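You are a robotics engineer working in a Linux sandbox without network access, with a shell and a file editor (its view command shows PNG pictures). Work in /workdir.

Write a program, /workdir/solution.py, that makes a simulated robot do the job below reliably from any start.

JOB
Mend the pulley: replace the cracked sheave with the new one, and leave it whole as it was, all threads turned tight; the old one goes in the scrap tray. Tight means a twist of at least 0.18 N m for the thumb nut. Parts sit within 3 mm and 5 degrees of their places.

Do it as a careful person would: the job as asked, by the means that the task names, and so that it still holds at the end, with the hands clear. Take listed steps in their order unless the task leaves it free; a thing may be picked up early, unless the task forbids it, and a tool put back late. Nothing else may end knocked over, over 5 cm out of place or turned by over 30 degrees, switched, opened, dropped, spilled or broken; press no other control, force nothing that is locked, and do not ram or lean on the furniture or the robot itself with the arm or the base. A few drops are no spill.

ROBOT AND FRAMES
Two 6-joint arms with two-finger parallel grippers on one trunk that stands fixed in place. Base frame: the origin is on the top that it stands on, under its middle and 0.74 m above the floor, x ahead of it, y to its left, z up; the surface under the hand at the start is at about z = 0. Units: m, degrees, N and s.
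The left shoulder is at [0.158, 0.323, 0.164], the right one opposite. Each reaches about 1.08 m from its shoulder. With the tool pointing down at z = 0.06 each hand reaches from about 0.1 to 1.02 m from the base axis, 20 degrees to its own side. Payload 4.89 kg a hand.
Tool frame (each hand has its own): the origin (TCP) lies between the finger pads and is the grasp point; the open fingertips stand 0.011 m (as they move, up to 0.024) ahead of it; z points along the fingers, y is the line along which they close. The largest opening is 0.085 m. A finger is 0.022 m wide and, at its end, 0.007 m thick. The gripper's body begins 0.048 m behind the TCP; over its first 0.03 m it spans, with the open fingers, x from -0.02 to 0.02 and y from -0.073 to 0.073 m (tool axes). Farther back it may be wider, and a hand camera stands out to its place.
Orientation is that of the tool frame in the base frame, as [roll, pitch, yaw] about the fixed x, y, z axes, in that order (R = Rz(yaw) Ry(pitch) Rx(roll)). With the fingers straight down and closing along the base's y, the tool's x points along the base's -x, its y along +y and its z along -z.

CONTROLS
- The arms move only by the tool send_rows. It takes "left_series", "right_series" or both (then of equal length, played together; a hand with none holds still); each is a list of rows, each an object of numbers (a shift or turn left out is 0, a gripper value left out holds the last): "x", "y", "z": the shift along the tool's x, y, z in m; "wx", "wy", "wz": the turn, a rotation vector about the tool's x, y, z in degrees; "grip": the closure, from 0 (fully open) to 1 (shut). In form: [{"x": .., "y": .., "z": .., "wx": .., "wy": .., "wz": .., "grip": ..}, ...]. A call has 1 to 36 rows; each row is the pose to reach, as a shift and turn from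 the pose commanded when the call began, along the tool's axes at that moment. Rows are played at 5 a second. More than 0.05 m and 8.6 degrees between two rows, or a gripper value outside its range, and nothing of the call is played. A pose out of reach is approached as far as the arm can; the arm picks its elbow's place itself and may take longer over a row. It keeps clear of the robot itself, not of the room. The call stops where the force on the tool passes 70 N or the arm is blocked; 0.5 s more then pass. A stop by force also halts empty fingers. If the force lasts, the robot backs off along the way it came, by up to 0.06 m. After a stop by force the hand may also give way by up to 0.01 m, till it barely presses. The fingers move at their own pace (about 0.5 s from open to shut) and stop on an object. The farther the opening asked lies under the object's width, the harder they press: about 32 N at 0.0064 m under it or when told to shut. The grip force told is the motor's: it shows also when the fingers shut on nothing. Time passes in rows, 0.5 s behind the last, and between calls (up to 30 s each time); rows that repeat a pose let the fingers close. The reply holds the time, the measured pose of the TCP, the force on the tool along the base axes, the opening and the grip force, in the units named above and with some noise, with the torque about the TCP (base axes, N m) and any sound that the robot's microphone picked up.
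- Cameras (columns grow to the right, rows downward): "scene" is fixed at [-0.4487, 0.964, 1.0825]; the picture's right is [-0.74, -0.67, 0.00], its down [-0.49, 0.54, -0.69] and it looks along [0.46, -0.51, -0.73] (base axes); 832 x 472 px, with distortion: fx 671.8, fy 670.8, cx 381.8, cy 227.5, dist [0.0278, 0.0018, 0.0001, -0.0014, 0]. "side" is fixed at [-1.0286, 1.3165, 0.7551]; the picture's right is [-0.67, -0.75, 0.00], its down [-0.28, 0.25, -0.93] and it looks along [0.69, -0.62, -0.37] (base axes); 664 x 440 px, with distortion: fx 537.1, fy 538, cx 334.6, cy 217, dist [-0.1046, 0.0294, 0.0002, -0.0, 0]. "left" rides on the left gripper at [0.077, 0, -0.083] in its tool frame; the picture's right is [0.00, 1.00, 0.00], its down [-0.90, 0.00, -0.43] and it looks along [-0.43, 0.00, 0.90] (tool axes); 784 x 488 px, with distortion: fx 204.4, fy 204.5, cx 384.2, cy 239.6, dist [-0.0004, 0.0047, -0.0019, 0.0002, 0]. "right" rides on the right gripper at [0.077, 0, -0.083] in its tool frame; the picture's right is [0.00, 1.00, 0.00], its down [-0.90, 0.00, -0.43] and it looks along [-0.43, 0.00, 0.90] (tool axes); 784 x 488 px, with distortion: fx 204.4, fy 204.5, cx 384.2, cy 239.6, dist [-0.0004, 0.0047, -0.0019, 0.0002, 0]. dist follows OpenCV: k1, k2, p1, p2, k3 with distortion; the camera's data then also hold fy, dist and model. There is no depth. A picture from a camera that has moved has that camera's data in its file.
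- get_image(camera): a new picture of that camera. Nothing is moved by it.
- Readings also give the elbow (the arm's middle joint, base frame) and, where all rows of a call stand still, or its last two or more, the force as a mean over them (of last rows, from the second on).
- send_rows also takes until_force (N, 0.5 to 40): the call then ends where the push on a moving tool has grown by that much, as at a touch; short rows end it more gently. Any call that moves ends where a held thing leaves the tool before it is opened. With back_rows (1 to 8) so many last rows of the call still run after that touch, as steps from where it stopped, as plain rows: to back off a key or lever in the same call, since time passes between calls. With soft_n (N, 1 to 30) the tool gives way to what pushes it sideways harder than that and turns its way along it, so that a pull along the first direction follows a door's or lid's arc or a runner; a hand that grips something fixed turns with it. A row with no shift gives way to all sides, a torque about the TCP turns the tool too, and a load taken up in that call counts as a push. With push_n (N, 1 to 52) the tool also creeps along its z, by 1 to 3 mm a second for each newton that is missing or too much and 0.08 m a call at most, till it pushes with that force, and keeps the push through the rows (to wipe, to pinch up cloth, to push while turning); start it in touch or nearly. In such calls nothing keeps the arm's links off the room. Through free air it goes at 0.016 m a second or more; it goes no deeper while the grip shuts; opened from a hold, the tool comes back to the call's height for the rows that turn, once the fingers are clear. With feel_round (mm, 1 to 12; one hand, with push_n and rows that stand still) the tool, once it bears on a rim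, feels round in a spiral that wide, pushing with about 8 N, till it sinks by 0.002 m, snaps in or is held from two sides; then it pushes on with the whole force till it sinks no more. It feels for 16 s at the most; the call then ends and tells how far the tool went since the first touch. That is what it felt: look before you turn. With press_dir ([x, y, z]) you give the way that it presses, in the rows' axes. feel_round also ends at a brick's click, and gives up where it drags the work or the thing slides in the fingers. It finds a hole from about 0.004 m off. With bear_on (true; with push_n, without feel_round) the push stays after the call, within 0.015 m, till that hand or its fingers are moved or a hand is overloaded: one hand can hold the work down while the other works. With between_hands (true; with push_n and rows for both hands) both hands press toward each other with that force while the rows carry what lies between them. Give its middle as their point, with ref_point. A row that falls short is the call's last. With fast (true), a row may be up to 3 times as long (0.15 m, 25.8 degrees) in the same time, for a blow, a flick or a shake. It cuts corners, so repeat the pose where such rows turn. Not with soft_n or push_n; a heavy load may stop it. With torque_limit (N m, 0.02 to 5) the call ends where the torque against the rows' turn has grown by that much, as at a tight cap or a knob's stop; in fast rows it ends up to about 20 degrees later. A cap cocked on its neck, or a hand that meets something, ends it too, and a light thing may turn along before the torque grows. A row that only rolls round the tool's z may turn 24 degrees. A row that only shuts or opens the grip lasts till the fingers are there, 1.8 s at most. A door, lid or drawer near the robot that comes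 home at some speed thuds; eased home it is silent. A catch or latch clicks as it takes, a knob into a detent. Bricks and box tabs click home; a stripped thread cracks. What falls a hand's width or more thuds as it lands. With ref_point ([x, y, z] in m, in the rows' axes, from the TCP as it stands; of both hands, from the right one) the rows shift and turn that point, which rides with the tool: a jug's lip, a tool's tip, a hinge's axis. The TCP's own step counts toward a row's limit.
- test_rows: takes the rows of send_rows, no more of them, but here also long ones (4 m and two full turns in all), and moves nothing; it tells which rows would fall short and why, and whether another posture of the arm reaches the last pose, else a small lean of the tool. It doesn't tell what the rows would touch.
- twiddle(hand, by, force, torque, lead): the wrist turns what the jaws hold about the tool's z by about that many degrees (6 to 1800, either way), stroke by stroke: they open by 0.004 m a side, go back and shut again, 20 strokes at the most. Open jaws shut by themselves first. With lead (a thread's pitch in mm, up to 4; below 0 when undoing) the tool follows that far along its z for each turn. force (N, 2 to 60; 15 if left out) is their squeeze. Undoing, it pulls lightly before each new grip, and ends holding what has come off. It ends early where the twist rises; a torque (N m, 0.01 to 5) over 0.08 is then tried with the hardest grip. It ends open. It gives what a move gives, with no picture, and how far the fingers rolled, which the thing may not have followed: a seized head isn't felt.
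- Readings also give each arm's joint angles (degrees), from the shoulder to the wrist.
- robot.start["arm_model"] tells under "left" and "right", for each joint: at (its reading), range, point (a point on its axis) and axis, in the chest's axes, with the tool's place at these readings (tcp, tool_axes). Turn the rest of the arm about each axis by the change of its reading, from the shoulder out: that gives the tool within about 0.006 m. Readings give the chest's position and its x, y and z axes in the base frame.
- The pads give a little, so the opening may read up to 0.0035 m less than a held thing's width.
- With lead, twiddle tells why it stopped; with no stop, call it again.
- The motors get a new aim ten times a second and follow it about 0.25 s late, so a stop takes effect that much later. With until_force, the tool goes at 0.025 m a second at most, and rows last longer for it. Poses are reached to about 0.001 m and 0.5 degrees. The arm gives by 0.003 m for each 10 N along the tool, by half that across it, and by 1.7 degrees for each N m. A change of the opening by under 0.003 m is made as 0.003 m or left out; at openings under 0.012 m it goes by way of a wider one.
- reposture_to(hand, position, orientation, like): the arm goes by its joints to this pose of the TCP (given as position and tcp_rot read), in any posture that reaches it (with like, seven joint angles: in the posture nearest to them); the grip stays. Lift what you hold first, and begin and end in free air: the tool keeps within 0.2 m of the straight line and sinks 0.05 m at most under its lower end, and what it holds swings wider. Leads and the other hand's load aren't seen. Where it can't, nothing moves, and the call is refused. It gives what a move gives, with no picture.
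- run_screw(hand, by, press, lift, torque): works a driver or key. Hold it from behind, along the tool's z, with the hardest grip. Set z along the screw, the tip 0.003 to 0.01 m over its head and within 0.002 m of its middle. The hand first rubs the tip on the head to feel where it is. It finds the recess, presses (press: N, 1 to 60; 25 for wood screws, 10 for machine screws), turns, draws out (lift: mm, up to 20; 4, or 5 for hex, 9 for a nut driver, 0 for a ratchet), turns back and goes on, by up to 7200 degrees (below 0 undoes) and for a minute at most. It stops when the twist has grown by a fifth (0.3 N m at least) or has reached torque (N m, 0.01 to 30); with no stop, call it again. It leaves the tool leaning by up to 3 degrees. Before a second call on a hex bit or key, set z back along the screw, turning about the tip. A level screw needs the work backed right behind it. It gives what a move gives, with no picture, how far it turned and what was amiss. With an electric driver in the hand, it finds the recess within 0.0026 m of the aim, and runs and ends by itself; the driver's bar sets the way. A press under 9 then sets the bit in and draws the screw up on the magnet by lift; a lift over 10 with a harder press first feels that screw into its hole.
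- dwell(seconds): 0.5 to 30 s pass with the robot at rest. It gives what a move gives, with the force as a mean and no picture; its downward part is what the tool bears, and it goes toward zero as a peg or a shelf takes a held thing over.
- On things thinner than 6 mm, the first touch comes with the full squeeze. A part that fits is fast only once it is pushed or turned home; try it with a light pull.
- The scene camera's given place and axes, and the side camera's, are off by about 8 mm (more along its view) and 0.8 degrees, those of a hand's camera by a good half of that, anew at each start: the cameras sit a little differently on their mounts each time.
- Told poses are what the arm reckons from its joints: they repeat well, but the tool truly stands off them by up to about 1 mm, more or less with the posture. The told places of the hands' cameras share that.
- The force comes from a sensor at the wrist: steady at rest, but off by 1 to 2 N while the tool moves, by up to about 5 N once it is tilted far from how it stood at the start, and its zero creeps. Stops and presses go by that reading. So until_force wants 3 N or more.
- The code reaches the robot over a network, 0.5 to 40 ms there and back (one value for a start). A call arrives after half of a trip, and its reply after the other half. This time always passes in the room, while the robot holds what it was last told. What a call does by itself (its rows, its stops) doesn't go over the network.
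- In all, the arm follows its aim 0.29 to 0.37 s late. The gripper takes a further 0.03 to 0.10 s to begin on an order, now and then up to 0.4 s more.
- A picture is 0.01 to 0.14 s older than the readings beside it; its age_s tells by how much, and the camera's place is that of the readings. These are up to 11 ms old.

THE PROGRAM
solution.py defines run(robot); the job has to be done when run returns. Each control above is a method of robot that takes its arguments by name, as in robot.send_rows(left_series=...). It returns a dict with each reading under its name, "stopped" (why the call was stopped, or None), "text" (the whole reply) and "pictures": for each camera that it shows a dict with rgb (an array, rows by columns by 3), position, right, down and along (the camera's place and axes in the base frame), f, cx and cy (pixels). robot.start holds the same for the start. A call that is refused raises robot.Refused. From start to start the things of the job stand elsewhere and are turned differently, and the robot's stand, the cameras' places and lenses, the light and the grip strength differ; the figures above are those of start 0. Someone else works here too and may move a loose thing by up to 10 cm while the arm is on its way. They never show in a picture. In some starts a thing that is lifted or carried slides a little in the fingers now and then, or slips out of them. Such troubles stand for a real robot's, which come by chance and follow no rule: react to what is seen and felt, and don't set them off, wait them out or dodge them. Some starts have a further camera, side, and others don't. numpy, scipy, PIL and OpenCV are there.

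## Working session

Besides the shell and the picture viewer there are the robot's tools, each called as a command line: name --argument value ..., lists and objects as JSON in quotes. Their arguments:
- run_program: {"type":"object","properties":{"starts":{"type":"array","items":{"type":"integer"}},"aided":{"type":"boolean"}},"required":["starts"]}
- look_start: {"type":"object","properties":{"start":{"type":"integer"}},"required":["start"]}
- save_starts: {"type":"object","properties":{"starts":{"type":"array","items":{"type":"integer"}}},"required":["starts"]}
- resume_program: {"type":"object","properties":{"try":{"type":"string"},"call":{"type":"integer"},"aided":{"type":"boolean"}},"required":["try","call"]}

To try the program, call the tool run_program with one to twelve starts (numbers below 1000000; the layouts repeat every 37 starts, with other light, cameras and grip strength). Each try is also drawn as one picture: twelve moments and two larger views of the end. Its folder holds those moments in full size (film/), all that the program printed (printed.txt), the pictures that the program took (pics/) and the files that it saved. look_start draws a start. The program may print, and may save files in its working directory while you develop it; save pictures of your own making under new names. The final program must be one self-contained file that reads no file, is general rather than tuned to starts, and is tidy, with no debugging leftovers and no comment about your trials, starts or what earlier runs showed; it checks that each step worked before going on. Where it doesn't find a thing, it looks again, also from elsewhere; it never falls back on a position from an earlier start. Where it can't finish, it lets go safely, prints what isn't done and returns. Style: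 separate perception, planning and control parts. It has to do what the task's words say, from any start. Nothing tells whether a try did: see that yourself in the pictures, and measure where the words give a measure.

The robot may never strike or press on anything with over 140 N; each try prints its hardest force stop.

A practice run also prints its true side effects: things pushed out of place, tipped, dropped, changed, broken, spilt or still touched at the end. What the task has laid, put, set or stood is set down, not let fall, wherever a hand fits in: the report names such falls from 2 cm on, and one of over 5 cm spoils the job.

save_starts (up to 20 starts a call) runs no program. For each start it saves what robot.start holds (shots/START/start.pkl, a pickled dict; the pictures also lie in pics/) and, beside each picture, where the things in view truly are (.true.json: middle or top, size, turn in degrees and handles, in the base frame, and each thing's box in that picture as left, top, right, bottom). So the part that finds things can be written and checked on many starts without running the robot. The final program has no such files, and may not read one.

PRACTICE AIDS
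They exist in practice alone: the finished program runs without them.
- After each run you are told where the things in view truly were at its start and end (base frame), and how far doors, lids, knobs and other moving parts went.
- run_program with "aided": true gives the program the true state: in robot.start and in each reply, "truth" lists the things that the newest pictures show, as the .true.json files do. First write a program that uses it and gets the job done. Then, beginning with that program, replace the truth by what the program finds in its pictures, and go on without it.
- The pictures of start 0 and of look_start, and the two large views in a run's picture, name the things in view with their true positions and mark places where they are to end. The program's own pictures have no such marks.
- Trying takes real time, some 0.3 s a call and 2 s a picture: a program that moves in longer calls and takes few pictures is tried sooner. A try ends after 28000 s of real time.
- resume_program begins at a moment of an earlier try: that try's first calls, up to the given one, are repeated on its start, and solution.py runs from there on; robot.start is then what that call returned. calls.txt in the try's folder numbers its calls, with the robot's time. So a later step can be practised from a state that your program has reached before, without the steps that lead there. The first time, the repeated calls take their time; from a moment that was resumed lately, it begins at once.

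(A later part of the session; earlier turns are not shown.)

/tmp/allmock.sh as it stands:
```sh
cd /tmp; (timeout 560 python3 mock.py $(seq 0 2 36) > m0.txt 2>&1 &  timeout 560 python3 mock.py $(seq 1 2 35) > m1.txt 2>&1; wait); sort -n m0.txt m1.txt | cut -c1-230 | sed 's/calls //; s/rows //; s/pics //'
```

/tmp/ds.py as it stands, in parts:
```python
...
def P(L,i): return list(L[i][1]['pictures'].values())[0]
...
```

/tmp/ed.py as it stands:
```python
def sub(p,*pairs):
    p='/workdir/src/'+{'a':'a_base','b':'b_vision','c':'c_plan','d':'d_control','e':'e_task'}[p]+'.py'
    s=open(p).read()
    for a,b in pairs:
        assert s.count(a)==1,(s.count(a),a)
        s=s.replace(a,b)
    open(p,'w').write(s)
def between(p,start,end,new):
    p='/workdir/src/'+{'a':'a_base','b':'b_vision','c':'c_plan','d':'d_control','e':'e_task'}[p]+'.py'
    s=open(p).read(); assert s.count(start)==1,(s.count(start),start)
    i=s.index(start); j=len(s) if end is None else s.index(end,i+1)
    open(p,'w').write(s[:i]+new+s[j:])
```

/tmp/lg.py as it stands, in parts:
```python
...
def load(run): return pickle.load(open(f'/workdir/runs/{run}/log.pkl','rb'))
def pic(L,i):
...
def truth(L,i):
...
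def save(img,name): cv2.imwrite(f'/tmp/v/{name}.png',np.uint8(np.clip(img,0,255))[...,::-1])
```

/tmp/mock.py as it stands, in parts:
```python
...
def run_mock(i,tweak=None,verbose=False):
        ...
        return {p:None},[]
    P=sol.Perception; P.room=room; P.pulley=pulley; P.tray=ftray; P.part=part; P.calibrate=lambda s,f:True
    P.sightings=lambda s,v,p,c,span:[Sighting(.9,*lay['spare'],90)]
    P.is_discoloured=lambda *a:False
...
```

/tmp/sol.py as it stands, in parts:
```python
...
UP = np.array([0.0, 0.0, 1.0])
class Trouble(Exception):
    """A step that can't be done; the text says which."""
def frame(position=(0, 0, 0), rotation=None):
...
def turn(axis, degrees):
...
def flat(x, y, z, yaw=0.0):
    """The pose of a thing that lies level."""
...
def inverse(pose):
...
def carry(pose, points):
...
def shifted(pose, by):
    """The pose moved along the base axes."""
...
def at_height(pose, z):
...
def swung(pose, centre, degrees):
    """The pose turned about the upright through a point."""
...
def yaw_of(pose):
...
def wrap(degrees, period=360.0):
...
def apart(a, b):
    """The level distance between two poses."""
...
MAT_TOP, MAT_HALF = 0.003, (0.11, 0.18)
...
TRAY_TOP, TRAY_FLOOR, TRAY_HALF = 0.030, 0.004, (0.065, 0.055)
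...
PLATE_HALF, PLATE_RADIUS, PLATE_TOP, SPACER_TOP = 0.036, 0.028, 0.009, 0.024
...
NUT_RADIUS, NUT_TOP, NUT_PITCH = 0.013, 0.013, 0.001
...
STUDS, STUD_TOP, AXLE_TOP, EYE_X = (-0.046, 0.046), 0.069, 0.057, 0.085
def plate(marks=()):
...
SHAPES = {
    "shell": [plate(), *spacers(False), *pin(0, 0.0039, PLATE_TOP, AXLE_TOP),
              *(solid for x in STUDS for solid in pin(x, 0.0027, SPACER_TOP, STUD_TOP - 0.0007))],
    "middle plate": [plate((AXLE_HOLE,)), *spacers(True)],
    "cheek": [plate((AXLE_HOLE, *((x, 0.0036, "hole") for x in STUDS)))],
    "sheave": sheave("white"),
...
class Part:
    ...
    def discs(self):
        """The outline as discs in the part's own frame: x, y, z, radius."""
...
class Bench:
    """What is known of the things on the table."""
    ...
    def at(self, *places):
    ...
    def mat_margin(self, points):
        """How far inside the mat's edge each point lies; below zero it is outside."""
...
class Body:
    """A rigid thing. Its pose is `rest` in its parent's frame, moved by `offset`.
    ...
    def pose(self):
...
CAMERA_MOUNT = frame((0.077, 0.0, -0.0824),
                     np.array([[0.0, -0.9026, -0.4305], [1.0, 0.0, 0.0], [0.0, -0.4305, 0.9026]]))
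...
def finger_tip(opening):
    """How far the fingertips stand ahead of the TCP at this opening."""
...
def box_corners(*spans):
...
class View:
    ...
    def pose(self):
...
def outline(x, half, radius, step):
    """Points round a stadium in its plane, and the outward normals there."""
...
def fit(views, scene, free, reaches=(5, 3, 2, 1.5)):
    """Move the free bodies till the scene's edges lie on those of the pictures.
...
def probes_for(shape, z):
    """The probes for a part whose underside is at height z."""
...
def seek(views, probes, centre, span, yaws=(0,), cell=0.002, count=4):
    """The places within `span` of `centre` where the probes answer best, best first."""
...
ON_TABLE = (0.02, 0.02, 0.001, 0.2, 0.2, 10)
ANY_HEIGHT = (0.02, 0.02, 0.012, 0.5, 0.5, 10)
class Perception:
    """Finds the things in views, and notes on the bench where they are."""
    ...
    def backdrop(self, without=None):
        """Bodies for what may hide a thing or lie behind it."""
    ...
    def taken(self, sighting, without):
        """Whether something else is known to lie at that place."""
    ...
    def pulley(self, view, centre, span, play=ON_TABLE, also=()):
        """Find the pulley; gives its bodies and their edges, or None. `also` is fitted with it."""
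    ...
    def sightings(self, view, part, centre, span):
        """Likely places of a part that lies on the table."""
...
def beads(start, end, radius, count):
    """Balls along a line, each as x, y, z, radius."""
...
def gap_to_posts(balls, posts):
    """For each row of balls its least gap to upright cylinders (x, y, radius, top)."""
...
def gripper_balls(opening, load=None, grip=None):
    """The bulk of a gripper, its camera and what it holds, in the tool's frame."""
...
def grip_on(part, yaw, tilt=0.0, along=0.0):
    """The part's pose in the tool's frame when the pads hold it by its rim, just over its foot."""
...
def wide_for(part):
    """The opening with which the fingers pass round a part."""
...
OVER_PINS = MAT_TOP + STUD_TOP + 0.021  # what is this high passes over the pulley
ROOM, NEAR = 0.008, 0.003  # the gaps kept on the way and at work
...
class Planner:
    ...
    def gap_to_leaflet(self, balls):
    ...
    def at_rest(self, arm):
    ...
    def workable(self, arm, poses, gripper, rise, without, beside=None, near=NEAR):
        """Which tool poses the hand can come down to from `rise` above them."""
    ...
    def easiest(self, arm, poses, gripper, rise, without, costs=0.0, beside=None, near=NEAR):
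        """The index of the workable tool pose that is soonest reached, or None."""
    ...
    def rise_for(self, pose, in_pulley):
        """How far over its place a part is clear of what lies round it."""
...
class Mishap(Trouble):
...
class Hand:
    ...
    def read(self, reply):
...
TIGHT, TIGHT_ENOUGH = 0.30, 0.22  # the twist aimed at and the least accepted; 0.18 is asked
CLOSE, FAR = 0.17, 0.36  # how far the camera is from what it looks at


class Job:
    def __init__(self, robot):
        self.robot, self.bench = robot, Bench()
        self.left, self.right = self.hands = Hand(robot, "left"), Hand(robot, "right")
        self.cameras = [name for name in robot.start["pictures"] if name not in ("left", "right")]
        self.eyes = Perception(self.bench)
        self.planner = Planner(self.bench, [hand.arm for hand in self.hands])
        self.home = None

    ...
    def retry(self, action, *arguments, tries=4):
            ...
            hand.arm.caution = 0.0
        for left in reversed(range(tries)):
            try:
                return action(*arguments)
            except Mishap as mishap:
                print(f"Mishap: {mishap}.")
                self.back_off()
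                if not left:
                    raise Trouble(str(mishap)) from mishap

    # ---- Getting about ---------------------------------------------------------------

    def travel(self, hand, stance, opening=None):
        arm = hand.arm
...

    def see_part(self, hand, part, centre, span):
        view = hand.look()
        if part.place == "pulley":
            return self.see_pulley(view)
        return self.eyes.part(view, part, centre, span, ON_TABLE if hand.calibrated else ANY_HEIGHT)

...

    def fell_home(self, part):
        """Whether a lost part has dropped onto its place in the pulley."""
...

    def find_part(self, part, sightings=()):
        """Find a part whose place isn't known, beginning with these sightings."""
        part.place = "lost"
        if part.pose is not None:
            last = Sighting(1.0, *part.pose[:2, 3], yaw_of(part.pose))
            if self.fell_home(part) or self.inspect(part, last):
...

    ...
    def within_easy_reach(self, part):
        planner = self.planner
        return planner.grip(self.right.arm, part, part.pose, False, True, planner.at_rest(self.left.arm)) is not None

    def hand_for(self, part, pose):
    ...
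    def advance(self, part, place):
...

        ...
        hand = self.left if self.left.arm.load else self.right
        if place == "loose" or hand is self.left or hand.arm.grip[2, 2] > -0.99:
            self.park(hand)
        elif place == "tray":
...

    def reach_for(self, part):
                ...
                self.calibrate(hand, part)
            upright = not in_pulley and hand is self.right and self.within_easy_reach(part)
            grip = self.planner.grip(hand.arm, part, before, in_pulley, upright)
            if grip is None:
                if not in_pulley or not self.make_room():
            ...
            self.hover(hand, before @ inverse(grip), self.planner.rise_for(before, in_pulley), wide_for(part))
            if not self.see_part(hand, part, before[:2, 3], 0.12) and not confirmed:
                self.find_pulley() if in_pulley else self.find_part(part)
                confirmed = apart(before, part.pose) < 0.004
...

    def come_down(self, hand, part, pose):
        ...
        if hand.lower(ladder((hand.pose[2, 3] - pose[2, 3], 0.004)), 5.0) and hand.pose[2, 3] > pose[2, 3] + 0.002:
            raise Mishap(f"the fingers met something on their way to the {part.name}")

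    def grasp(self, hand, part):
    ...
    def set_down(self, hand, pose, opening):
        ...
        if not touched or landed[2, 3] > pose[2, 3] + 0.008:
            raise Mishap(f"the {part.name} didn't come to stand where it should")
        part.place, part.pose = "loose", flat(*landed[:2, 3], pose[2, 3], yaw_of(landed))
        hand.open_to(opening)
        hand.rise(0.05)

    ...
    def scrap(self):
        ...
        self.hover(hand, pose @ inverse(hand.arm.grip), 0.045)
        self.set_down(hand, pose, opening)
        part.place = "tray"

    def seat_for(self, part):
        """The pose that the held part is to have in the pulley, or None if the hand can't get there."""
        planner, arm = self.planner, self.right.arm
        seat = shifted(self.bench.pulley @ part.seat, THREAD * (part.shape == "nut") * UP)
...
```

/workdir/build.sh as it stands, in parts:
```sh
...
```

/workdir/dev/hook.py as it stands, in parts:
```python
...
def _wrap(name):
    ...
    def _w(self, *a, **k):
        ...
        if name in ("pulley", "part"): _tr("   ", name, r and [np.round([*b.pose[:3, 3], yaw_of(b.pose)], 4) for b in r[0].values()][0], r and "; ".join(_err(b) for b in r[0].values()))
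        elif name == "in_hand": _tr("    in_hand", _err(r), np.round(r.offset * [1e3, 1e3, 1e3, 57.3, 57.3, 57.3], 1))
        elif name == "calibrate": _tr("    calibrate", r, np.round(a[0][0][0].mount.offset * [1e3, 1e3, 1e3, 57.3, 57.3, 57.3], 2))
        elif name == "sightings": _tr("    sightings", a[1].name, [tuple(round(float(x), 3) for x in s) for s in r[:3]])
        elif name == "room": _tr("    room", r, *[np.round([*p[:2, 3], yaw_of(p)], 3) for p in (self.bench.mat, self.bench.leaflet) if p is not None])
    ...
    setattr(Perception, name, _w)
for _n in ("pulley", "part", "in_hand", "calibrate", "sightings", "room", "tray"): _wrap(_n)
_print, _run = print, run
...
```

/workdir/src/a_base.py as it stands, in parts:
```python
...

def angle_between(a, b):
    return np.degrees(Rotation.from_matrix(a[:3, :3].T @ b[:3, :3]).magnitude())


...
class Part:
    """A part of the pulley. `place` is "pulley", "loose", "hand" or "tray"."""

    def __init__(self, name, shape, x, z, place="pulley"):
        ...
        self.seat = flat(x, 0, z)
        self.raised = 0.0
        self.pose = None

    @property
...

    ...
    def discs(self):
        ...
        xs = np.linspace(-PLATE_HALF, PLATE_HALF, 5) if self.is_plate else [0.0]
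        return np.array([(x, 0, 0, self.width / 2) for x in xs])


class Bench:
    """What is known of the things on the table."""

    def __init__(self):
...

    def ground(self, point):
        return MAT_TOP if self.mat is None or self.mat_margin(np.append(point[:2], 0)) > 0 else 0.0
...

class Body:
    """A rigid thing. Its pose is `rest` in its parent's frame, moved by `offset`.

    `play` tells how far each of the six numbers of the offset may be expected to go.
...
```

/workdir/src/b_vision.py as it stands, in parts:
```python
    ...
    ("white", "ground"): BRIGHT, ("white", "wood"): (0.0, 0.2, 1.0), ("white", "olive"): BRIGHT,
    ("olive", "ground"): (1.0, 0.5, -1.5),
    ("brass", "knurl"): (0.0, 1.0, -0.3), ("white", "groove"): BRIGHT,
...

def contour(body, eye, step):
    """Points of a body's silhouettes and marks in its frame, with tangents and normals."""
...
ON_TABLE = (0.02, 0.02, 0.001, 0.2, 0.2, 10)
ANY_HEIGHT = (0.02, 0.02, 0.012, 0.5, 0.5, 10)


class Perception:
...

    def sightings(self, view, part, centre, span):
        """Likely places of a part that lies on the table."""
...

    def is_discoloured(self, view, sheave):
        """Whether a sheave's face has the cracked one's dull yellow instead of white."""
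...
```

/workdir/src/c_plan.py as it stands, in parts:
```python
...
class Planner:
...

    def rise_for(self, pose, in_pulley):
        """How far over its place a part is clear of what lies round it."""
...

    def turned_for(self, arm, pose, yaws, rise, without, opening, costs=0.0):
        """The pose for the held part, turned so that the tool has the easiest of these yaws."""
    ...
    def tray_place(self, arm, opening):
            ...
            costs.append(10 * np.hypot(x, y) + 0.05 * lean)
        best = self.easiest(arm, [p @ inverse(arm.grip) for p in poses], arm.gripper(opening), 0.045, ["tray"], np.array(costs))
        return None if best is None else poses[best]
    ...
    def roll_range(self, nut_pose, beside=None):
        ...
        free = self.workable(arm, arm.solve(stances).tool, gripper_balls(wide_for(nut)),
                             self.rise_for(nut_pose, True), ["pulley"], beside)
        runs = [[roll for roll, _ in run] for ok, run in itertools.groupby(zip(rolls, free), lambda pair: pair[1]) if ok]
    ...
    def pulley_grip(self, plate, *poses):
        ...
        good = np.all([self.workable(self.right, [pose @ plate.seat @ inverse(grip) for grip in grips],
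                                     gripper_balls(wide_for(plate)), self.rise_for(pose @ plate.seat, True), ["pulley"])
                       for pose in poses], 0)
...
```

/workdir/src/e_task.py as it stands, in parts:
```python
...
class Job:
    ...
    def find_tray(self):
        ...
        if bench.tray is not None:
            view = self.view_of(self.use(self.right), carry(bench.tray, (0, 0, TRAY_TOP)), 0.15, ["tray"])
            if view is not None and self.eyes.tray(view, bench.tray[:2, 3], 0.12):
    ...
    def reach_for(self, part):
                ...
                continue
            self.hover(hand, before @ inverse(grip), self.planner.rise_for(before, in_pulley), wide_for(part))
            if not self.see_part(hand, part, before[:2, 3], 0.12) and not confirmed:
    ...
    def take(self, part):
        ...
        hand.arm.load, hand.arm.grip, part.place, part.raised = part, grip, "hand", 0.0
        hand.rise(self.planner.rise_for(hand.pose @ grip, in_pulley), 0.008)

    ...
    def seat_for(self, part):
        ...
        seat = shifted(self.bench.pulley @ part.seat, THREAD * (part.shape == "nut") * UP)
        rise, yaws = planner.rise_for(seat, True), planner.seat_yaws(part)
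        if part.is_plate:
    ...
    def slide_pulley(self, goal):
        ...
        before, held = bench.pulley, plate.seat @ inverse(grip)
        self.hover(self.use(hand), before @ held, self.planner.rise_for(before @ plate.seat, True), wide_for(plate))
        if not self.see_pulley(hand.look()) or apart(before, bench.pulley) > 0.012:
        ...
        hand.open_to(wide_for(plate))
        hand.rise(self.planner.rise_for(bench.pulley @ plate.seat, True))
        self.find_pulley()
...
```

```bash
cd /tmp && cat > /tmp/a1.py <<'E'
from lg import *
L=load('020_start46')
for t in truth(L,184): print({k:t[k] for k in t if k not in('box',)})
a=pic(L,184)[1]['rgb']
save(cv2.resize(a,None,fx=1.6,fy=1.6,interpolation=cv2.INTER_CUBIC),'a')
E
python3 a1.py
```

```text
{'name': 'pulley shell', 'centre': [0.292, 0.18, 0.037], 'size': [0.169, 0.056, 0.069], 'yaw': -78.0, 'tilt': 0, 'foot_top_z': [0.002, 0.071]}
{'name': 'sheave', 'centre': [0.297, 0.161, 0.019], 'size': [0.052, 0.052, 0.014], 'yaw': 83.0, 'tilt': 0, 'foot_top_z': [0.012, 0.026]}
{'name': 'middle plate', 'centre': [0.093, -0.019, 0.012], 'size': [0.128, 0.056, 0.024], 'yaw': -77.0, 'tilt': 0, 'foot_top_z': [0.0, 0.024]}
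{'name': 'sheave', 'centre': [0.373, 0.228, 0.01], 'size': [0.052, 0.052, 0.014], 'yaw': -108.0, 'tilt': 0, 'foot_top_z': [0.003, 0.017]}
{'name': 'outer cheek', 'centre': [0.156, 0.192, 0.005], 'size': [0.128, 0.056, 0.009], 'yaw': -78.0, 'tilt': 0, 'foot_top_z': [0.0, 0.009]}
{'name': 'thumb nut', 'centre': [0.228, 0.121, 0.01], 'size': [0.026, 0.026, 0.013], 'yaw': -58.0, 'tilt': 0, 'foot_top_z': [0.003, 0.016]}
{'name': 'thumb nut', 'centre': [0.373, 0.156, 0.01], 'size': [0.026, 0.026, 0.013], 'yaw': -61.0, 'tilt': 0, 'foot_top_z': [0.003, 0.016]}
{'name': 'scrap tray', 'centre': [0.317, -0.14, 0.015], 'size': [0.13, 0.11, 0.03], 'yaw': -90.0, 'tilt': 0, 'foot_top_z': [0.0, 0.03]}
```

View /tmp/v/a.png

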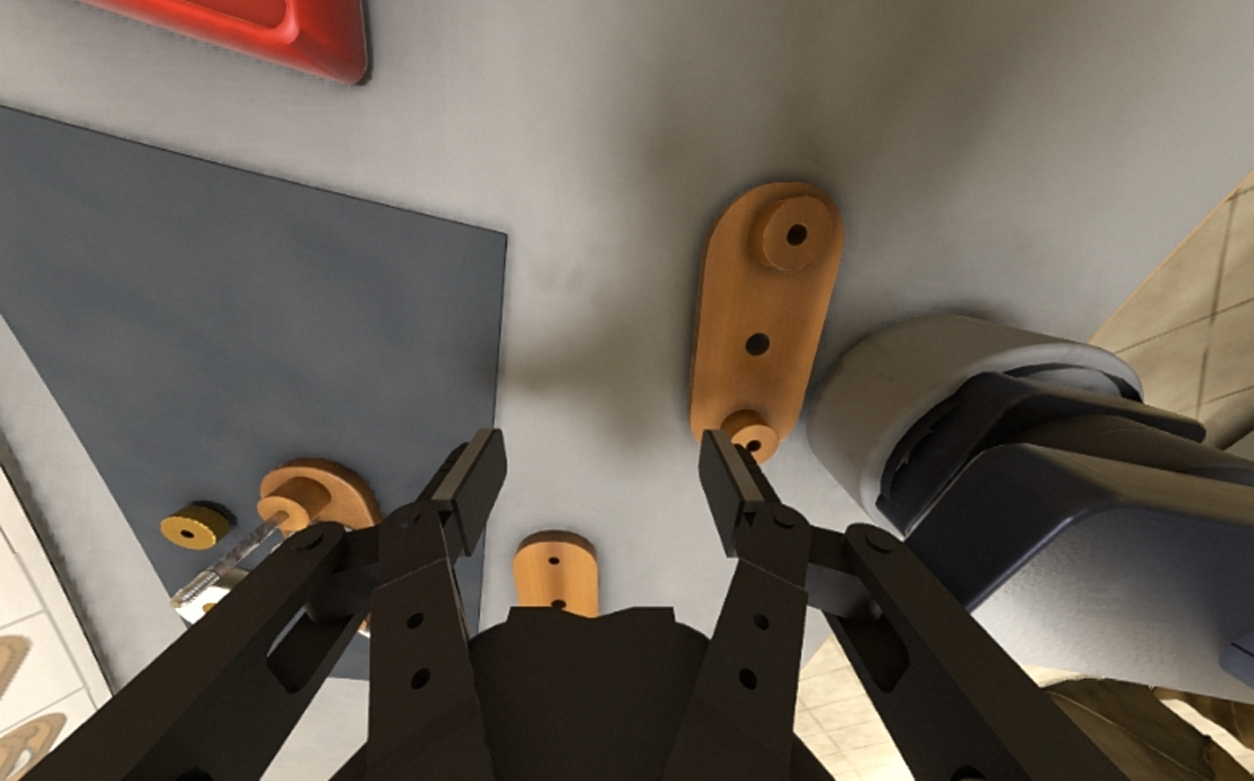

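```bash
cd /tmp && cp -r /workdir/src /tmp/src_020 && cat > /tmp/e1.py <<'E'
from ed import *
sub('a',
('''def angle_between(a, b):''','''def tilt_of(pose):
    return np.degrees(np.arccos(np.clip(pose[2, 2], -1, 1)))


def angle_between(a, b):'''),
('''    """A part of the pulley. `place` is "pulley", "loose", "hand" or "tray"."""
''','''    """A part of the pulley. `place` is "pulley", "loose", "hand", "tray" or "lost".

    A loose part is `askew` if it doesn't lie flat on the table.
    """
'''),
('''        self.raised = 0.0
        self.pose = None
''','''        self.raised = 0.0
        self.pose, self.askew = None, False
'''),
('''        return np.array([(x, 0, 0, self.width / 2) for x in xs])
''','''        return np.array([(x, 0, 0, self.width / 2) for x in xs])

    def lowest(self, pose):
        """The height of the part's lowest point at this pose."""
        return carry(pose, self.discs()[:, :3])[:, 2].min() - self.width / 2 * np.sin(np.radians(tilt_of(pose)))
'''))
between('a','    def ground(self, point):','\n\nclass Body:','''    def in_tray(self, point):
        return self.tray is not None and np.all(np.abs(carry(inverse(self.tray), (*point[:2], 0))[:2]) < TRAY_HALF)

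    def ground(self, point):
        if self.in_tray(point):
            return TRAY_FLOOR
        return MAT_TOP if self.mat is None or self.mat_margin(np.append(point[:2], 0)) > 0 else 0.0

    def posts(self, without=()):
        """The loose things as upright cylinders: x, y, radius, top.

        The pulley has a "shroud" as high as its pins and the tray a "lid", unless these are left out.
        """
        posts = [np.zeros((0, 4))]

        def add(pose, points, radius, top):
            rim = radius * np.sin(np.radians(tilt_of(pose)))
            posts.append([(x, y, radius, z + rim) for x, y, z in carry(pose, [(*point, top) for point in points])])

        def add_solids(pose, shape):
            for solid in SHAPES[shape]:
                xs = solid.x + np.linspace(-solid.half, solid.half, 5 if solid.half else 1)
                add(pose, [(x, 0) for x in xs], solid.radius, solid.top)

        if self.pulley is not None and "pulley" not in without:
            add(self.pulley, [(-EYE_X, 0), (EYE_X, 0)], 0.021, PLATE_TOP)
            if "shroud" in without:
                add_solids(self.pulley, "shell")
                for part in self.at("pulley"):
                    add_solids(shifted(self.pulley @ part.seat, part.raised * UP), part.shape)
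            else:
                top = STUD_TOP + 0.001 + max(nut.raised for nut in self.nuts)
                add(self.pulley, [(x, 0) for x in np.linspace(-PLATE_HALF, PLATE_HALF, 5)], PLATE_RADIUS + 0.001, top)
        if self.tray is not None and "lid" in without:
            rim = [np.multiply(TRAY_HALF, point) for t in np.linspace(-1, 1, 12) for point in ((t, -1), (t, 1), (-1, t), (1, t))]
            add(self.tray, rim, 0.005, TRAY_TOP)
        elif self.tray is not None:
            cover = [(x, y) for x in np.linspace(-0.05, 0.05, 4) for y in np.linspace(-0.04, 0.04, 4)]
            add(self.tray, cover, 0.021, TRAY_TOP)
        for part in self.at("loose"):
            if part not in without:
                add(part.pose, part.discs()[:, :2], part.width / 2, part.height)
        return np.vstack(posts)
''')
sub('b',
('''    ("olive", "ground"): (1.0, 0.5, -1.5),''','''    ("olive", "ground"): (0.0, 1.6, -1.6),'''),
('''ANY_HEIGHT = (0.02, 0.02, 0.012, 0.5, 0.5, 10)
''','''ANY_HEIGHT = (0.02, 0.02, 0.012, 0.5, 0.5, 10)
ANYHOW = (0.02, 0.02, 0.02, 15, 15, 10)
'''),
('''def contour(body, eye, step):''','''def intrudes(body, others):
    """Whether a body reaches well into any of the others."""
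    solid = body.solids[0]
    rim, _ = outline(solid.x, solid.half, solid.radius - 0.005, 0.006)
    points = carry(body.pose, np.vstack([rim, rim * 0.6]) + solid.top / 2 * UP)
    for other in others:
        x, y, z = carry(inverse(other.pose), points).T
        for solid in other.solids:
            aside = np.hypot(np.maximum(np.abs(x - solid.x) - solid.half, 0), y)
            if solid.radius > 0.01 and np.any((aside < solid.radius) & (z > solid.bottom) & (z < solid.top)):
                return True
    return False


def contour(body, eye, step):'''))
between('b','    def sightings(self, view, part, centre, span):','    def is_discoloured','''    def sightings(self, view, part, centre, span, height=MAT_TOP):
        """Likely places of a part that lies at this height."""
        known = 90.0 if part.pose is None else yaw_of(part.pose)
        yaws = known + np.arange(-90, 90, 5) if part.is_plate else (known,)
        found = seek([view], probes_for(part.shape, height), centre, span, yaws, count=6)
        return [s for s in found if s.score > 0.35 and (height > MAT_TOP or not self.taken(s, part))]

    def part(self, view, part, centre, span, play=ON_TABLE):
        """Find a part that lies flat on the table; gives its body and edges, or None."""
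        for sighting in self.sightings(view, part, centre, span):
            foot = self.bench.ground((sighting.x, sighting.y))
            body = Body(part.shape, flat(sighting.x, sighting.y, foot, sighting.yaw), play)
            edges = fit([view], [body] + self.backdrop(part), [body], (6, 4, 2.5, 1.5))
            if body.support > 0.55 and body.seen > 15 and abs(body.offset[2]) < 0.004 + play[2]:
                part.pose, part.askew = flat(*body.pose[:3, 3], yaw_of(body.pose)), False
                return {part: body}, edges
        return None

    def part_anyhow(self, view, part, centre, span):
        """Find a part that may also lean on other things or lie on them; True if it is found."""
        guesses, others = [part.pose] if part.askew else [], self.backdrop(part)
        found = self.part(view, part, centre, span)
        least = found[0][part].support + 0.12 if found else 0.6
        if least > 0.9:
            return True
        leans = [np.eye(3), *(turn(axis, degrees) for axis in "xy" for degrees in (-22, 22))]
        for height in (0.012, 0.037, 0.062):
            for sighting in self.sightings(view, part, centre, span, height)[:2]:
                guesses += [flat(sighting.x, sighting.y, height, sighting.yaw) @ frame(rotation=lean) for lean in leans]
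        best = None
        for guess in guesses:
            body = Body(part.shape, guess, ANYHOW)
            fit([view], [body] + others, [body], (10, 7, 5, 3, 2, 1.5))
            if body.support > least and body.seen > 25 and part.lowest(body.pose) > -0.004 and not intrudes(body, others):
                best, least = body.pose, body.support
                if least > 0.9:
                    break
        if best is not None:
            foot = self.bench.ground(best[:2, 3])
            part.askew = tilt_of(best) > 5 or best[2, 3] > foot + 0.004
            part.pose = best if part.askew else flat(*best[:2, 3], foot, yaw_of(best))
        return bool(found) or best is not None

''')
between('c','    def rise_for(self, pose, in_pulley):','    def turned_for','''    def rise_for(self, part, pose, in_pulley):
        """How far over its place a part is clear of what lies round it."""
        clear = OVER_PINS - part.lowest(pose)
        return clear if in_pulley else max(clear, 0.045) if part.askew else 0.045

    def seat_yaws(self, part):
        """The turns of the tool about a part in the pulley at which the fingers miss the studs."""
        offsets = (0,) if part.is_plate else range(0, 180, 15) if part.shape == "nut" else (0, -12, 12, -24, 24)
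        return np.array([offset + half for offset in offsets for half in (0, 180)], float)

    def grips(self, part, pose, in_pulley, plain):
        """The grips to choose from, and what speaks against each. Plain ones are upright and in the middle."""
        if in_pulley:
            yaws = self.seat_yaws(part) - yaw_of(inverse(self.bench.pulley) @ pose)
            return np.array([grip_on(part, yaw) for yaw in yaws]), 0.003 * np.abs(wrap(yaws, 180))
        yaws = (0, 180) if part.is_plate else range(0, 360, 10)
        tilts = (0,) if plain else (0, -15, 15, -25, 25, -35, 35, -45, 45)
        alongs = (0, -0.02, 0.02, -0.035, 0.035) if part.is_plate and not plain else (0,)
        tips = box_corners((-0.011, 0.011), (-part.width / 2 - 0.007, part.width / 2 + 0.007), (finger_tip(part.width),))
        grips, costs = [], []
        for yaw, tilt, along in itertools.product(yaws, tilts, alongs):
            grip = grip_on(part, yaw, tilt, along)
            tool = pose @ inverse(grip)
            lean = 180 - tilt_of(tool)
            if lean < 50 and (not part.askew or carry(tool, tips)[:, 2].min() > self.bench.ground(pose[:2, 3]) - 0.002):
                grips.append(grip)
                costs.append(0.01 * (abs(tilt) + lean) + 10 * abs(along) + abs(tool[2, 1]))
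        return np.array(grips), np.array(costs)

    def grip(self, arm, part, pose, in_pulley, plain=False, beside=None):
        """The easiest grip on a part that lies at this pose, or None."""
        grips, costs = self.grips(part, pose, in_pulley, plain)
        if not len(grips):
            return None
        gripper = gripper_balls(wide_for(part))
        if plain and part.is_plate and not in_pulley:
            seat = self.bench.pulley @ part.seat
            costs += 10.0 * ~self.workable(arm, [seat @ inverse(g) for g in grips], gripper,
                                           self.rise_for(part, seat, True), ["pulley"], beside)
        tools, rise = np.array([pose @ inverse(g) for g in grips]), self.rise_for(part, pose, in_pulley)
        without = ["pulley"] if in_pulley else [part, *["shroud"] * part.askew, *["lid"] * self.bench.in_tray(pose[:2, 3])]
        sights = beads(tools[:, :3] @ CAMERA_MOUNT[:, 3] + rise * UP, carry(pose, part.height * UP), NUT_RADIUS, 12)
        costs += 0.3 * (gap_to_posts(sights, np.vstack([self.fixed_posts, self.bench.posts(without)])) < 0)
        for near in (NEAR,) if plain or in_pulley else (NEAR, -0.002):
            best = self.easiest(arm, tools, gripper, rise, without, costs, beside, near)
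            if best is not None:
                return grips[best]
        return None

''')
sub('a',('''np.all(np.abs(carry(inverse(self.tray), (*point[:2], 0))[:2]) < TRAY_HALF)''','''all(np.abs(carry(inverse(self.tray), (*point[:2], 0))[:2]) < TRAY_HALF)'''))
sub('b',('''part.askew = tilt_of(best) > 5 or best[2, 3] > foot + 0.004''','''part.askew = bool(tilt_of(best) > 5 or best[2, 3] > foot + 0.004)'''))
sub('c',
('0.045, ["tray"], np.array(costs))','0.045, ["lid"], np.array(costs))'),
('self.rise_for(nut_pose, True)','self.rise_for(nut, nut_pose, True)'),
('self.rise_for(pose @ plate.seat, True)','self.rise_for(plate, pose @ plate.seat, True)'))
import re
s=open('/workdir/src/e_task.py').read()
s=s.replace('rise_for(before, in_pulley)','rise_for(part, before, in_pulley)').replace('rise_for(hand.pose @ grip, in_pulley)','rise_for(part, hand.pose @ grip, in_pulley)').replace('rise_for(seat, True)','rise_for(part, seat, True)').replace('rise_for(before @ plate.seat','rise_for(plate, before @ plate.seat').replace('rise_for(bench.pulley @ plate.seat','rise_for(plate, bench.pulley @ plate.seat').replace('0.15, ["tray"])','0.15, ["lid"])')
open('/workdir/src/e_task.py','w').write(s)
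E
python3 e1.py && cd /workdir && grep -n "rise_for\|\"tray\"" src/*.py | cut -c1-170
```

```text
src/a_base.py:145:    """A part of the pulley. `place` is "pulley", "loose", "hand", "tray" or "lost".
src/b_vision.py:426:        others = [part.pose for part in self.bench.at("loose", "tray") if part is not without]
src/c_plan.py:329:    def rise_for(self, part, pose, in_pulley):
src/c_plan.py:367:                                           self.rise_for(part, seat, True), ["pulley"], beside)
src/c_plan.py:368:        tools, rise = np.array([pose @ inverse(g) for g in grips]), self.rise_for(part, pose, in_pulley)
src/c_plan.py:435:                             self.rise_for(nut, nut_pose, True), ["pulley"], beside)
src/c_plan.py:475:                                     gripper_balls(wide_for(plate)), self.rise_for(plate, pose @ plate.seat, True), ["pulley"])
src/e_task.py:248:        """Take a part to the "pulley", to the "tray", or to lie "loose" within easy reach."""
src/e_task.py:268:        elif place == "tray":
src/e_task.py:290:            self.hover(hand, before @ inverse(grip), self.planner.rise_for(part, before, in_pulley), wide_for(part))
src/e_task.py:318:        hand.rise(self.planner.rise_for(part, hand.pose @ grip, in_pulley), 0.008)
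src/e_task.py:348:        part.place = "tray"
src/e_task.py:354:        rise, yaws = planner.rise_for(part, seat, True), planner.seat_yaws(part)
src/e_task.py:371:            over = shifted(seat @ inverse(arm.grip), self.planner.rise_for(part, seat, True) * UP)
src/e_task.py:402:        self.hover(hand, seat @ inverse(arm.grip), self.planner.rise_for(part, seat, True))
src/e_task.py:412:                hand.rise(self.planner.rise_for(part, seat, True))
src/e_task.py:430:        self.hover(self.use(hand), before @ held, self.planner.rise_for(plate, before @ plate.seat, True), wide_for(plate))
src/e_task.py:445:        hand.rise(self.planner.rise_for(plate, bench.pulley @ plate.seat, True))
src/e_task.py:583:        self.bring(next(part for part in self.bench.layers if part.shape == "cracked sheave"), "tray")
```

```bash
cd /tmp && cat > /tmp/e2.py <<'E'
from ed import *
between('e','    def see_part(self, hand, part, centre, span):','    def fell_home','''    def see_loose(self, hand, view, part, centre):
        if hand.calibrated:
            return self.eyes.part_anyhow(view, part, centre, 0.12)
        return self.eyes.part(view, part, centre, 0.12, ANY_HEIGHT)

    def inspect(self, part, sighting):
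        """Look closely whether a part lies where it seems to; near the pulley it may lie high up."""
        bench = self.bench
        pose = flat(sighting.x, sighting.y, bench.ground((sighting.x, sighting.y)), sighting.yaw)
        target = carry(pose, (0, 0, 0.045 if apart(pose, bench.pulley) < 0.12 else part.height))
        for hand in sorted(self.hands, key=lambda hand: hand is not (self.hand_for(part, pose) or self.right)):
            view = self.view_of(self.use(hand), target, CLOSE, [part, "pulley", "lid"])
            if view is not None:
                if self.see_loose(hand, view, part, pose[:2, 3]):
                    part.place = "loose"
                break
        return part.place == "loose"

    def take_stock(self, hand, pose):
        """Look again at the loose parts round a place where something was in the way."""
        view = self.view_of(hand, pose[:3, 3], 0.25)
        for part in self.bench.at("loose"):
            if view is not None and apart(part.pose, pose) < 0.2:
                self.see_loose(hand, view, part, part.pose[:2, 3])

''')
sub('e',
('''        part.place = "lost"
        if part.pose is not None:
''','''        part.place, part.askew = "lost", False
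        if part.pose is not None:
'''),
('''        return planner.grip(self.right.arm, part, part.pose, False, True, planner.at_rest(self.left.arm)) is not None
''','''        grip = planner.grip(self.right.arm, part, part.pose, False, True, planner.at_rest(self.left.arm))
        return grip is not None and not part.askew and not self.bench.in_tray(part.pose[:2, 3])
'''),
('''        if place == "loose" or hand is self.left or hand.arm.grip[2, 2] > -0.99:
''','''        plain = hand.arm.grip[2, 2] < -0.99 and abs(hand.arm.grip[0, 3]) < 0.012 and not part.askew
        if place == "loose" or hand is self.left or not plain:
'''),
('''            upright = not in_pulley and hand is self.right and self.within_easy_reach(part)
            grip = self.planner.grip(hand.arm, part, before, in_pulley, upright)
''','''            plain = not in_pulley and hand is self.right and self.within_easy_reach(part)
            grip = self.planner.grip(hand.arm, part, before, in_pulley, plain)
'''),
('''            if not self.see_part(hand, part, before[:2, 3], 0.12) and not confirmed:
''','''            view = hand.look()
            seen = self.see_pulley(view) if in_pulley else self.see_loose(hand, view, part, before[:2, 3])
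            if not seen and not confirmed:
'''),
('''            raise Mishap(f"the fingers met something on their way to the {part.name}")
''','''            raise InTheWay(f"the fingers met something on their way to the {part.name}", hand, pose)
'''),
('''            raise Mishap(f"the {part.name} didn't come to stand where it should")
        part.place, part.pose = "loose", flat(*landed[:2, 3], pose[2, 3], yaw_of(landed))
''','''            raise InTheWay(f"the {part.name} didn't come to stand where it should", hand, pose)
        part.place, part.pose, part.askew = "loose", flat(*landed[:2, 3], pose[2, 3], yaw_of(landed)), False
'''),
('''        self.set_down(hand, pose, opening)
        part.place = "tray"
''','''        self.set_down(hand, pose, opening)
        self.find_tray()
        if not self.bench.in_tray(part.pose[:2, 3]):
            raise Mishap("the scrap tray isn't where it was seen")
        part.place = "tray"
'''),
('''        for left in reversed(range(tries)):
            try:
                return action(*arguments)
            except Mishap as mishap:
                print(f"Mishap: {mishap}.")
                self.back_off()
                if not left:
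                    raise Trouble(str(mishap)) from mishap
''','''        for left in reversed(range(tries)):
            try:
                return action(*arguments)
            except Mishap as mishap:
                print(f"Mishap: {mishap}.")
                self.back_off()
                if not left:
                    raise Trouble(str(mishap)) from mishap
                if isinstance(mishap, InTheWay):
                    with suppress(Mishap):
                        self.take_stock(mishap.hand, mishap.pose)
'''),
('''CLOSE, FAR = 0.17, 0.36  # how far the camera is from what it looks at

''','''CLOSE, FAR = 0.17, 0.36  # how far the camera is from what it looks at


class InTheWay(Mishap):
    """On its way down to a pose, a hand has met something that wasn't known to be there."""

    def __init__(self, text, hand, pose):
        super().__init__(text)
        self.hand, self.pose = hand, pose

'''))
E
python3 e2.py && cd /workdir && ./build.sh && cd /tmp && cat > a2.py <<'E'
from lg import *
import time
L=load('020_start51')
import re
tr=open('/workdir/runs/020_start51/trace.txt').read()
m=re.search(r'calibrate True \[(.*?)\]',tr); mount=[float(x) for x in m.group(1).split()]; print(mount)
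b=Bench(); b.mat=flat(.26,.11,0,0)
b.pulley=flat(.2555,.0135,.003,75)
for n,p in zip(b.nuts,((.193,.085),(.181,.025))): n.place,n.pose='loose',flat(*p,.003)
c=b.layers[3]; c.place='lost'; c.pose=flat(.2252,.1183,0,84)
e=Perception(b)
for i in (129,133,131):
    c.askew=False
    t=time.time(); r=e.part_anyhow(view(L,i,mount),c,c.pose[:2,3],.12); print(r,c.askew,carry(c.pose,(0,0,.0045)),tilt_of(c.pose),yaw_of(c.pose),c.pose[:3,2],time.time()-t)
E
python3 a2.py
```

```text
[0.55, 2.03, -2.15, 0.27, 0.4, 0.14]
True True [0.2278 0.1137 0.0246] 21.864405720321223 82.20086104092104 [-0.2935  0.2293  0.9281] 0.3538401126861572
True True [0.228  0.1135 0.0247] 21.744106351625653 82.00914513311709 [-0.2905  0.2299  0.9288] 0.3795647621154785
True True [0.2277 0.1133 0.0212] 20.070134036493826 82.23081892971594 [-0.268   0.2144  0.9393] 0.2690603733062744
```

```bash
cd /workdir && cat build.sh && cat > dev/inject.py <<'E'


# ---- dev fault injection: let go of a carried part now and then (not in the final file) ----
import random as _random
_R = _random.Random(int(abs(time.time()) * 1000) % 100000); _DROP = {"rows": None, "job": None, "count": {}}
_take = Job.take
def _take2(self, part):
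    n = _DROP["count"].get(part.name, 0)
    _DROP.update(job=self, rows=_R.randint(4, 13) if _R.random() < _P and n < 3 else None)
    _take(self, part)
Job.take = _take2
_getattr = _Robot.__getattr__
def _getattr2(s, name):
    f = _getattr(s, name)
    if name != "send_rows": return f
    def call(**k):
        h = "left" if "left_series" in k else "right"
        arm = _DROP["job"] and getattr(_DROP["job"], h).arm
        if not arm or arm.load is None or _DROP["rows"] is None: return f(**k)
        if "until_force" in k:
            _DROP["rows"] = None; return f(**k)
        rows = k[h + "_series"]
        if _DROP["rows"] > len(rows):
            _DROP["rows"] -= len(rows); return f(**k)
        rows = rows[:_DROP["rows"]]; rows[-1]["grip"] = 1 - (arm.load.width + 0.012) / 0.085
        k[h + "_series"] = rows; _DROP["rows"] = None
        _DROP["count"][arm.load.name] = _DROP["count"].get(arm.load.name, 0) + 1
        rep = dict(f(**k)); rep["stopped"] = "injected"
        return rep
    return call
_Robot.__getattr__ = _getattr2
_P = 0.45
E
python3 - <<'E'
s=open('/workdir/dev/hook.py').read()
s=s.replace('''        elif name == "in_hand"''','''        elif name == "part_anyhow":
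            p = a[1]; c = [t for t in _TRUTH[0] if t["name"] == _TN.get(p.shape, p.shape)]
            m = carry(p.pose, (0, 0, p.height / 2)); t = min(c, key=lambda t: np.linalg.norm(np.array(t["centre"]) - m)) if c else None
            if not r or p.askew or (t and t["tilt"]): _tr("    ANYHOW", p.name, r, p.askew, np.round(m, 3), "tilt %.0f" % tilt_of(p.pose), "| true", [(t["centre"], t["tilt"]) for t in (c if not r else [t]) if t])
        elif name == "in_hand"''').replace('for _n in ("pulley", "part", ','for _n in ("part_anyhow", "pulley", "part", ')
s=s.replace('''elif name == "sightings": _tr(''','''elif name == "sightings" and len(a) < 5: _tr(''')
open('/workdir/dev/hook.py','w').write(s)
E
```

```text
#!/bin/bash
cd /workdir/src
cat $(ls [a-e]_*.py) > /tmp/sol.py
if [ "$1" = dev ]; then cat /tmp/sol.py ../dev/hook.py > ../solution.py; fi
if [ "$1" = final ]; then cp /tmp/sol.py ../solution.py; fi
```

```bash
cd /workdir && echo 'if [ "$1" = inject ]; then cat /tmp/sol.py ../dev/hook.py ../dev/inject.py > ../solution.py; fi' >> build.sh && ./build.sh inject && cd /tmp && python3 - <<'E'
s=open('/tmp/mock.py').read()
s=s.replace("P.part=part;","P.part=part; P.part_anyhow=part;")
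s=s.replace("P.sightings=lambda s,v,p,c,span:","P.sightings=lambda s,v,p,c,span,h=0:")
open('/tmp/mock.py','w').write(s)
E
bash /tmp/allmock.sh | cut -c1-150
```

```text
0 ok 371 2493 38 cpu 22 | l:new(35) 12, r:fir 8, r:sec 13, r:out 26, r:upp 33, r:mid 37 
1 ok 351 2199 35 cpu 10 | SLIDE [ 0.015 -0.   ] 0 True, r:fir 9, r:sec 10, r:out 24, r:upp 16, r:mid 34 
2 ok 333 2072 33 cpu 8 | r:fir 8, r:sec 8, r:out 14, r:upp 16, r:mid 29 
3 ok 344 2148 34 cpu 7 | r:new(35) 9, r:fir 8, r:sec 10, r:out 15, r:upp 14, r:mid 20 
4 ok 346 2184 34 cpu 8 | r:new(35) 11, r:fir 8, r:sec 8, r:out 16, r:upp 11, r:mid 24 
5 ok 354 2260 38 cpu 9 | l:new(25) 9, r:fir 8, r:sec 10, r:out 16, r:upp 17, r:mid 16 
6 ok 358 2278 38 cpu 11 | l:new(15) 9, r:fir 8, r:sec 10, r:out 18, r:upp 13, r:mid 26 
7 ok 344 2155 34 cpu 8 | r:new(35) 9, r:fir 8, r:sec 10, r:out 13, r:upp 15, r:mid 20 
8 ok 345 2178 34 cpu 8 | r:new(15) 9, r:fir 9, r:sec 10, r:out 12, r:upp 15, r:mid 20 
9 ok 331 2062 33 cpu 7 | r:fir 8, r:sec 8, r:out 14, r:upp 10, r:mid 19 
10 ok 345 2134 34 cpu 8 | r:new(15) 9, r:fir 7, r:sec 9, r:out 15, r:upp 13, r:mid 18 
11 ok 339 2117 34 cpu 8 | r:new(15) 9, r:fir 9, r:sec 10, r:out 15, r:upp 17, r:mid 22 
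12 ok 348 2166 34 cpu 9 | r:new(15) 9, r:fir 8, r:sec 9, r:out 16, r:upp 17, r:mid 27 
13 ok 358 2286 38 cpu 11 | l:new(25) 11, r:fir 8, r:sec 8, r:out 18, r:upp 14, r:mid 28 
14 ok 340 2120 34 cpu 8 | r:new(15) 9, r:fir 8, r:sec 9, r:out 18, r:upp 17, r:mid 19 
15 ok 363 2268 37 cpu 21 | SLIDE [-0. -0.] 30 True, r:fir 8, r:sec 8, r:out 16, r:upp 31, r:mid 40, SLIDE [0. 0.] -30 True 
16 ok 342 2144 34 cpu 7 | r:new(35) 9, r:fir 8, r:sec 10, r:out 15, r:upp 15, r:mid 20 
17 ok 348 2177 34 cpu 8 | r:new(45) 9, r:fir 8, r:sec 10, r:out 16, r:upp 16, r:mid 18 
18 ok 332 2095 33 cpu 7 | r:fir 8, r:sec 8, r:out 17, r:upp 11, r:mid 26 
19 ok 344 2126 34 cpu 8 | r:new(15) 9, r:fir 7, r:sec 9, r:out 15, r:upp 15, r:mid 18 
20 ok 345 2133 34 cpu 8 | r:new(15) 9, r:fir 8, r:sec 9, r:out 16, r:upp 13, r:mid 20 
21 ok 342 2172 34 cpu 9 | r:new(15) 10, r:fir 8, r:sec 9, r:out 18, r:upp 21, r:mid 28 
22 ok 383 2474 42 cpu 15 | l:new(25) 10, SLIDE [0.03 0.06] -0 True, r:fir 9, r:sec 12, r:out 29, r:upp 16, r:mid 41, SLIDE [-0.03 -0.06] -0 True 
23 ok 344 2128 34 cpu 7 | r:new(15) 9, r:fir 8, r:sec 9, r:out 16, r:upp 17, r:mid 21 
24 ok 344 2140 34 cpu 8 | r:new(25) 9, r:fir 10, r:sec 11, r:out 17, r:upp 16, r:mid 20 
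25 ok 352 2250 38 cpu 9 | l:new(15) 9, r:fir 10, r:sec 10, r:out 18, r:upp 19, r:mid 23 
26 ok 347 2181 34 cpu 8 | r:new(15) 9, r:fir 8, r:sec 9, r:out 16, r:upp 15, r:mid 16 
27 ok 342 2171 34 cpu 8 | r:new(35) 9, r:fir 8, r:sec 9, r:out 20, r:upp 13, r:mid 22 
28 ok 348 2171 34 cpu 8 | r:new(15) 9, r:fir 8, r:sec 9, r:out 15, r:upp 14, r:mid 20 
29 ok 344 2219 34 cpu 8 | r:new(45) 9, r:fir 8, r:sec 10, r:out 17, r:upp 18, r:mid 27 
30 ok 374 2520 38 cpu 25 | l:new(25) 10, r:fir 8, r:sec 10, r:out 34, r:upp 14, r:mid 43 
31 ok 346 2145 34 cpu 7 | r:new(15) 11, r:fir 7, r:sec 8, r:out 16, r:upp 16, r:mid 19 
32 ok 355 2268 38 cpu 9 | l:new(25) 9, r:fir 7, r:sec 10, r:out 14, r:upp 17, r:mid 19 
33 ok 342 2126 34 cpu 7 | r:new(15) 9, r:fir 9, r:sec 10, r:out 17, r:upp 13, r:mid 21 
34 ok 344 2211 34 cpu 8 | r:new(15) 9, r:fir 10, r:sec 10, r:out 17, r:upp 15, r:mid 17 
35 ok 337 2083 33 cpu 7 | r:fir 8, r:sec 8, r:out 14, r:upp 11, r:mid 15 
36 ok 358 2326 38 cpu 11 | l:new(25) 9, r:fir 9, r:sec 10, r:out 19, r:upp 15, r:mid 29 
```

```bash
cd /tmp && cat > /tmp/mc.py <<'E'
from mock import *
import mock, collections
rng=np.random.default_rng(1); stats=collections.Counter(); bad=[]
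orig=sol.Job.reach_for
def reach(job,part):
    if part.place=='loose':
        b,pl=job.bench,job.planner; keep=part.pose
        for _ in range(6):
            a=rng.uniform(0,2*np.pi); d=rng.uniform(.05,.1)
            p=shifted(swung(keep,keep[:2,3],rng.uniform(-10,10)),(d*np.cos(a),d*np.sin(a),0)); p=at_height(p,b.ground(p[:2,3]))
            discs=np.column_stack([carry(p,part.discs()[:,:3]),part.discs()[:,3]])
            G={'fixed':gap_to_posts(discs,pl.fixed_posts),'leaf':pl.gap_to_leaflet(discs[None]*[1,1,1,1/1.4])[0]+.01}
            T=b.tray; b.tray=None
            G['pulley']=gap_to_posts(discs,b.posts(b.parts)); 
            o=b.posts([part,'pulley']); G['parts']=gap_to_posts(discs,o) if len(o) else 1
            b.tray=T; G['tray']=gap_to_posts(discs,b.posts([*b.parts,'pulley']))
            if min(G.values())<0.003: continue
            part.pose=p; h=job.hand_for(part,p); part.pose=keep
            stats[part.shape,'all']+=1
            if h is None:
                stats[part.shape,'none']+=1; bad.append((cur,part.shape,np.round(p[:2,3],3),round(yaw_of(p)),{k:round(float(v)*1000) for k,v in G.items() if v<.05}))
            elif h is job.left: stats[part.shape,'left']+=1
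    return orig(job,part)
sol.Job.reach_for=reach
import io
for cur in map(int,sys.argv[1:]):
    with contextlib.redirect_stdout(io.StringIO()): run_mock(cur)
print(sorted(stats.items()))
for x in bad: print(x)
E
(timeout 560 python3 mc.py $(seq 0 2 36) > m0.txt 2>&1 &  timeout 560 python3 mc.py $(seq 1 2 35) > m1.txt 2>&1; wait); cat m0.txt m1.txt | sed 's/array//' | cut -c1-420 | head -90
```

```text
[(('cheek', 'all'), 61), (('cheek', 'none'), 3), (('middle plate', 'all'), 75), (('middle plate', 'left'), 3), (('middle plate', 'none'), 3), (('nut', 'all'), 147), (('sheave', 'all'), 201), (('sheave', 'left'), 24), (('sheave', 'none'), 1)]
(0, 'middle plate', ([ 0.482, -0.089]), 89, {'leaf': 29})
(0, 'middle plate', ([ 0.484, -0.077]), 97, {'leaf': 16})
(0, 'cheek', ([ 0.359, -0.059]), -172, {'leaf': 28})
(16, 'middle plate', ([0.148, 0.322]), 50, {'fixed': 25})
(22, 'cheek', ([ 0.347, -0.153]), 2, {'leaf': 19})
(30, 'sheave', ([0.08 , 0.311]), 106, {'fixed': 8, 'pulley': 45})
(30, 'cheek', ([ 0.355, -0.129]), -171, {'leaf': 9})
[(('cheek', 'all'), 67), (('cheek', 'none'), 1), (('middle plate', 'all'), 64), (('middle plate', 'left'), 1), (('middle plate', 'none'), 3), (('nut', 'all'), 122), (('sheave', 'all'), 205), (('sheave', 'left'), 30)]
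(3, 'middle plate', ([0.159, 0.328]), 45, {'fixed': 29})
(15, 'middle plate', ([ 0.494, -0.087]), 171, {'leaf': 42})
(15, 'middle plate', ([ 0.385, -0.038]), 179, {'leaf': 6, 'parts': 17})
(21, 'cheek', ([0.114, 0.297]), 5, {'fixed': 23})
```

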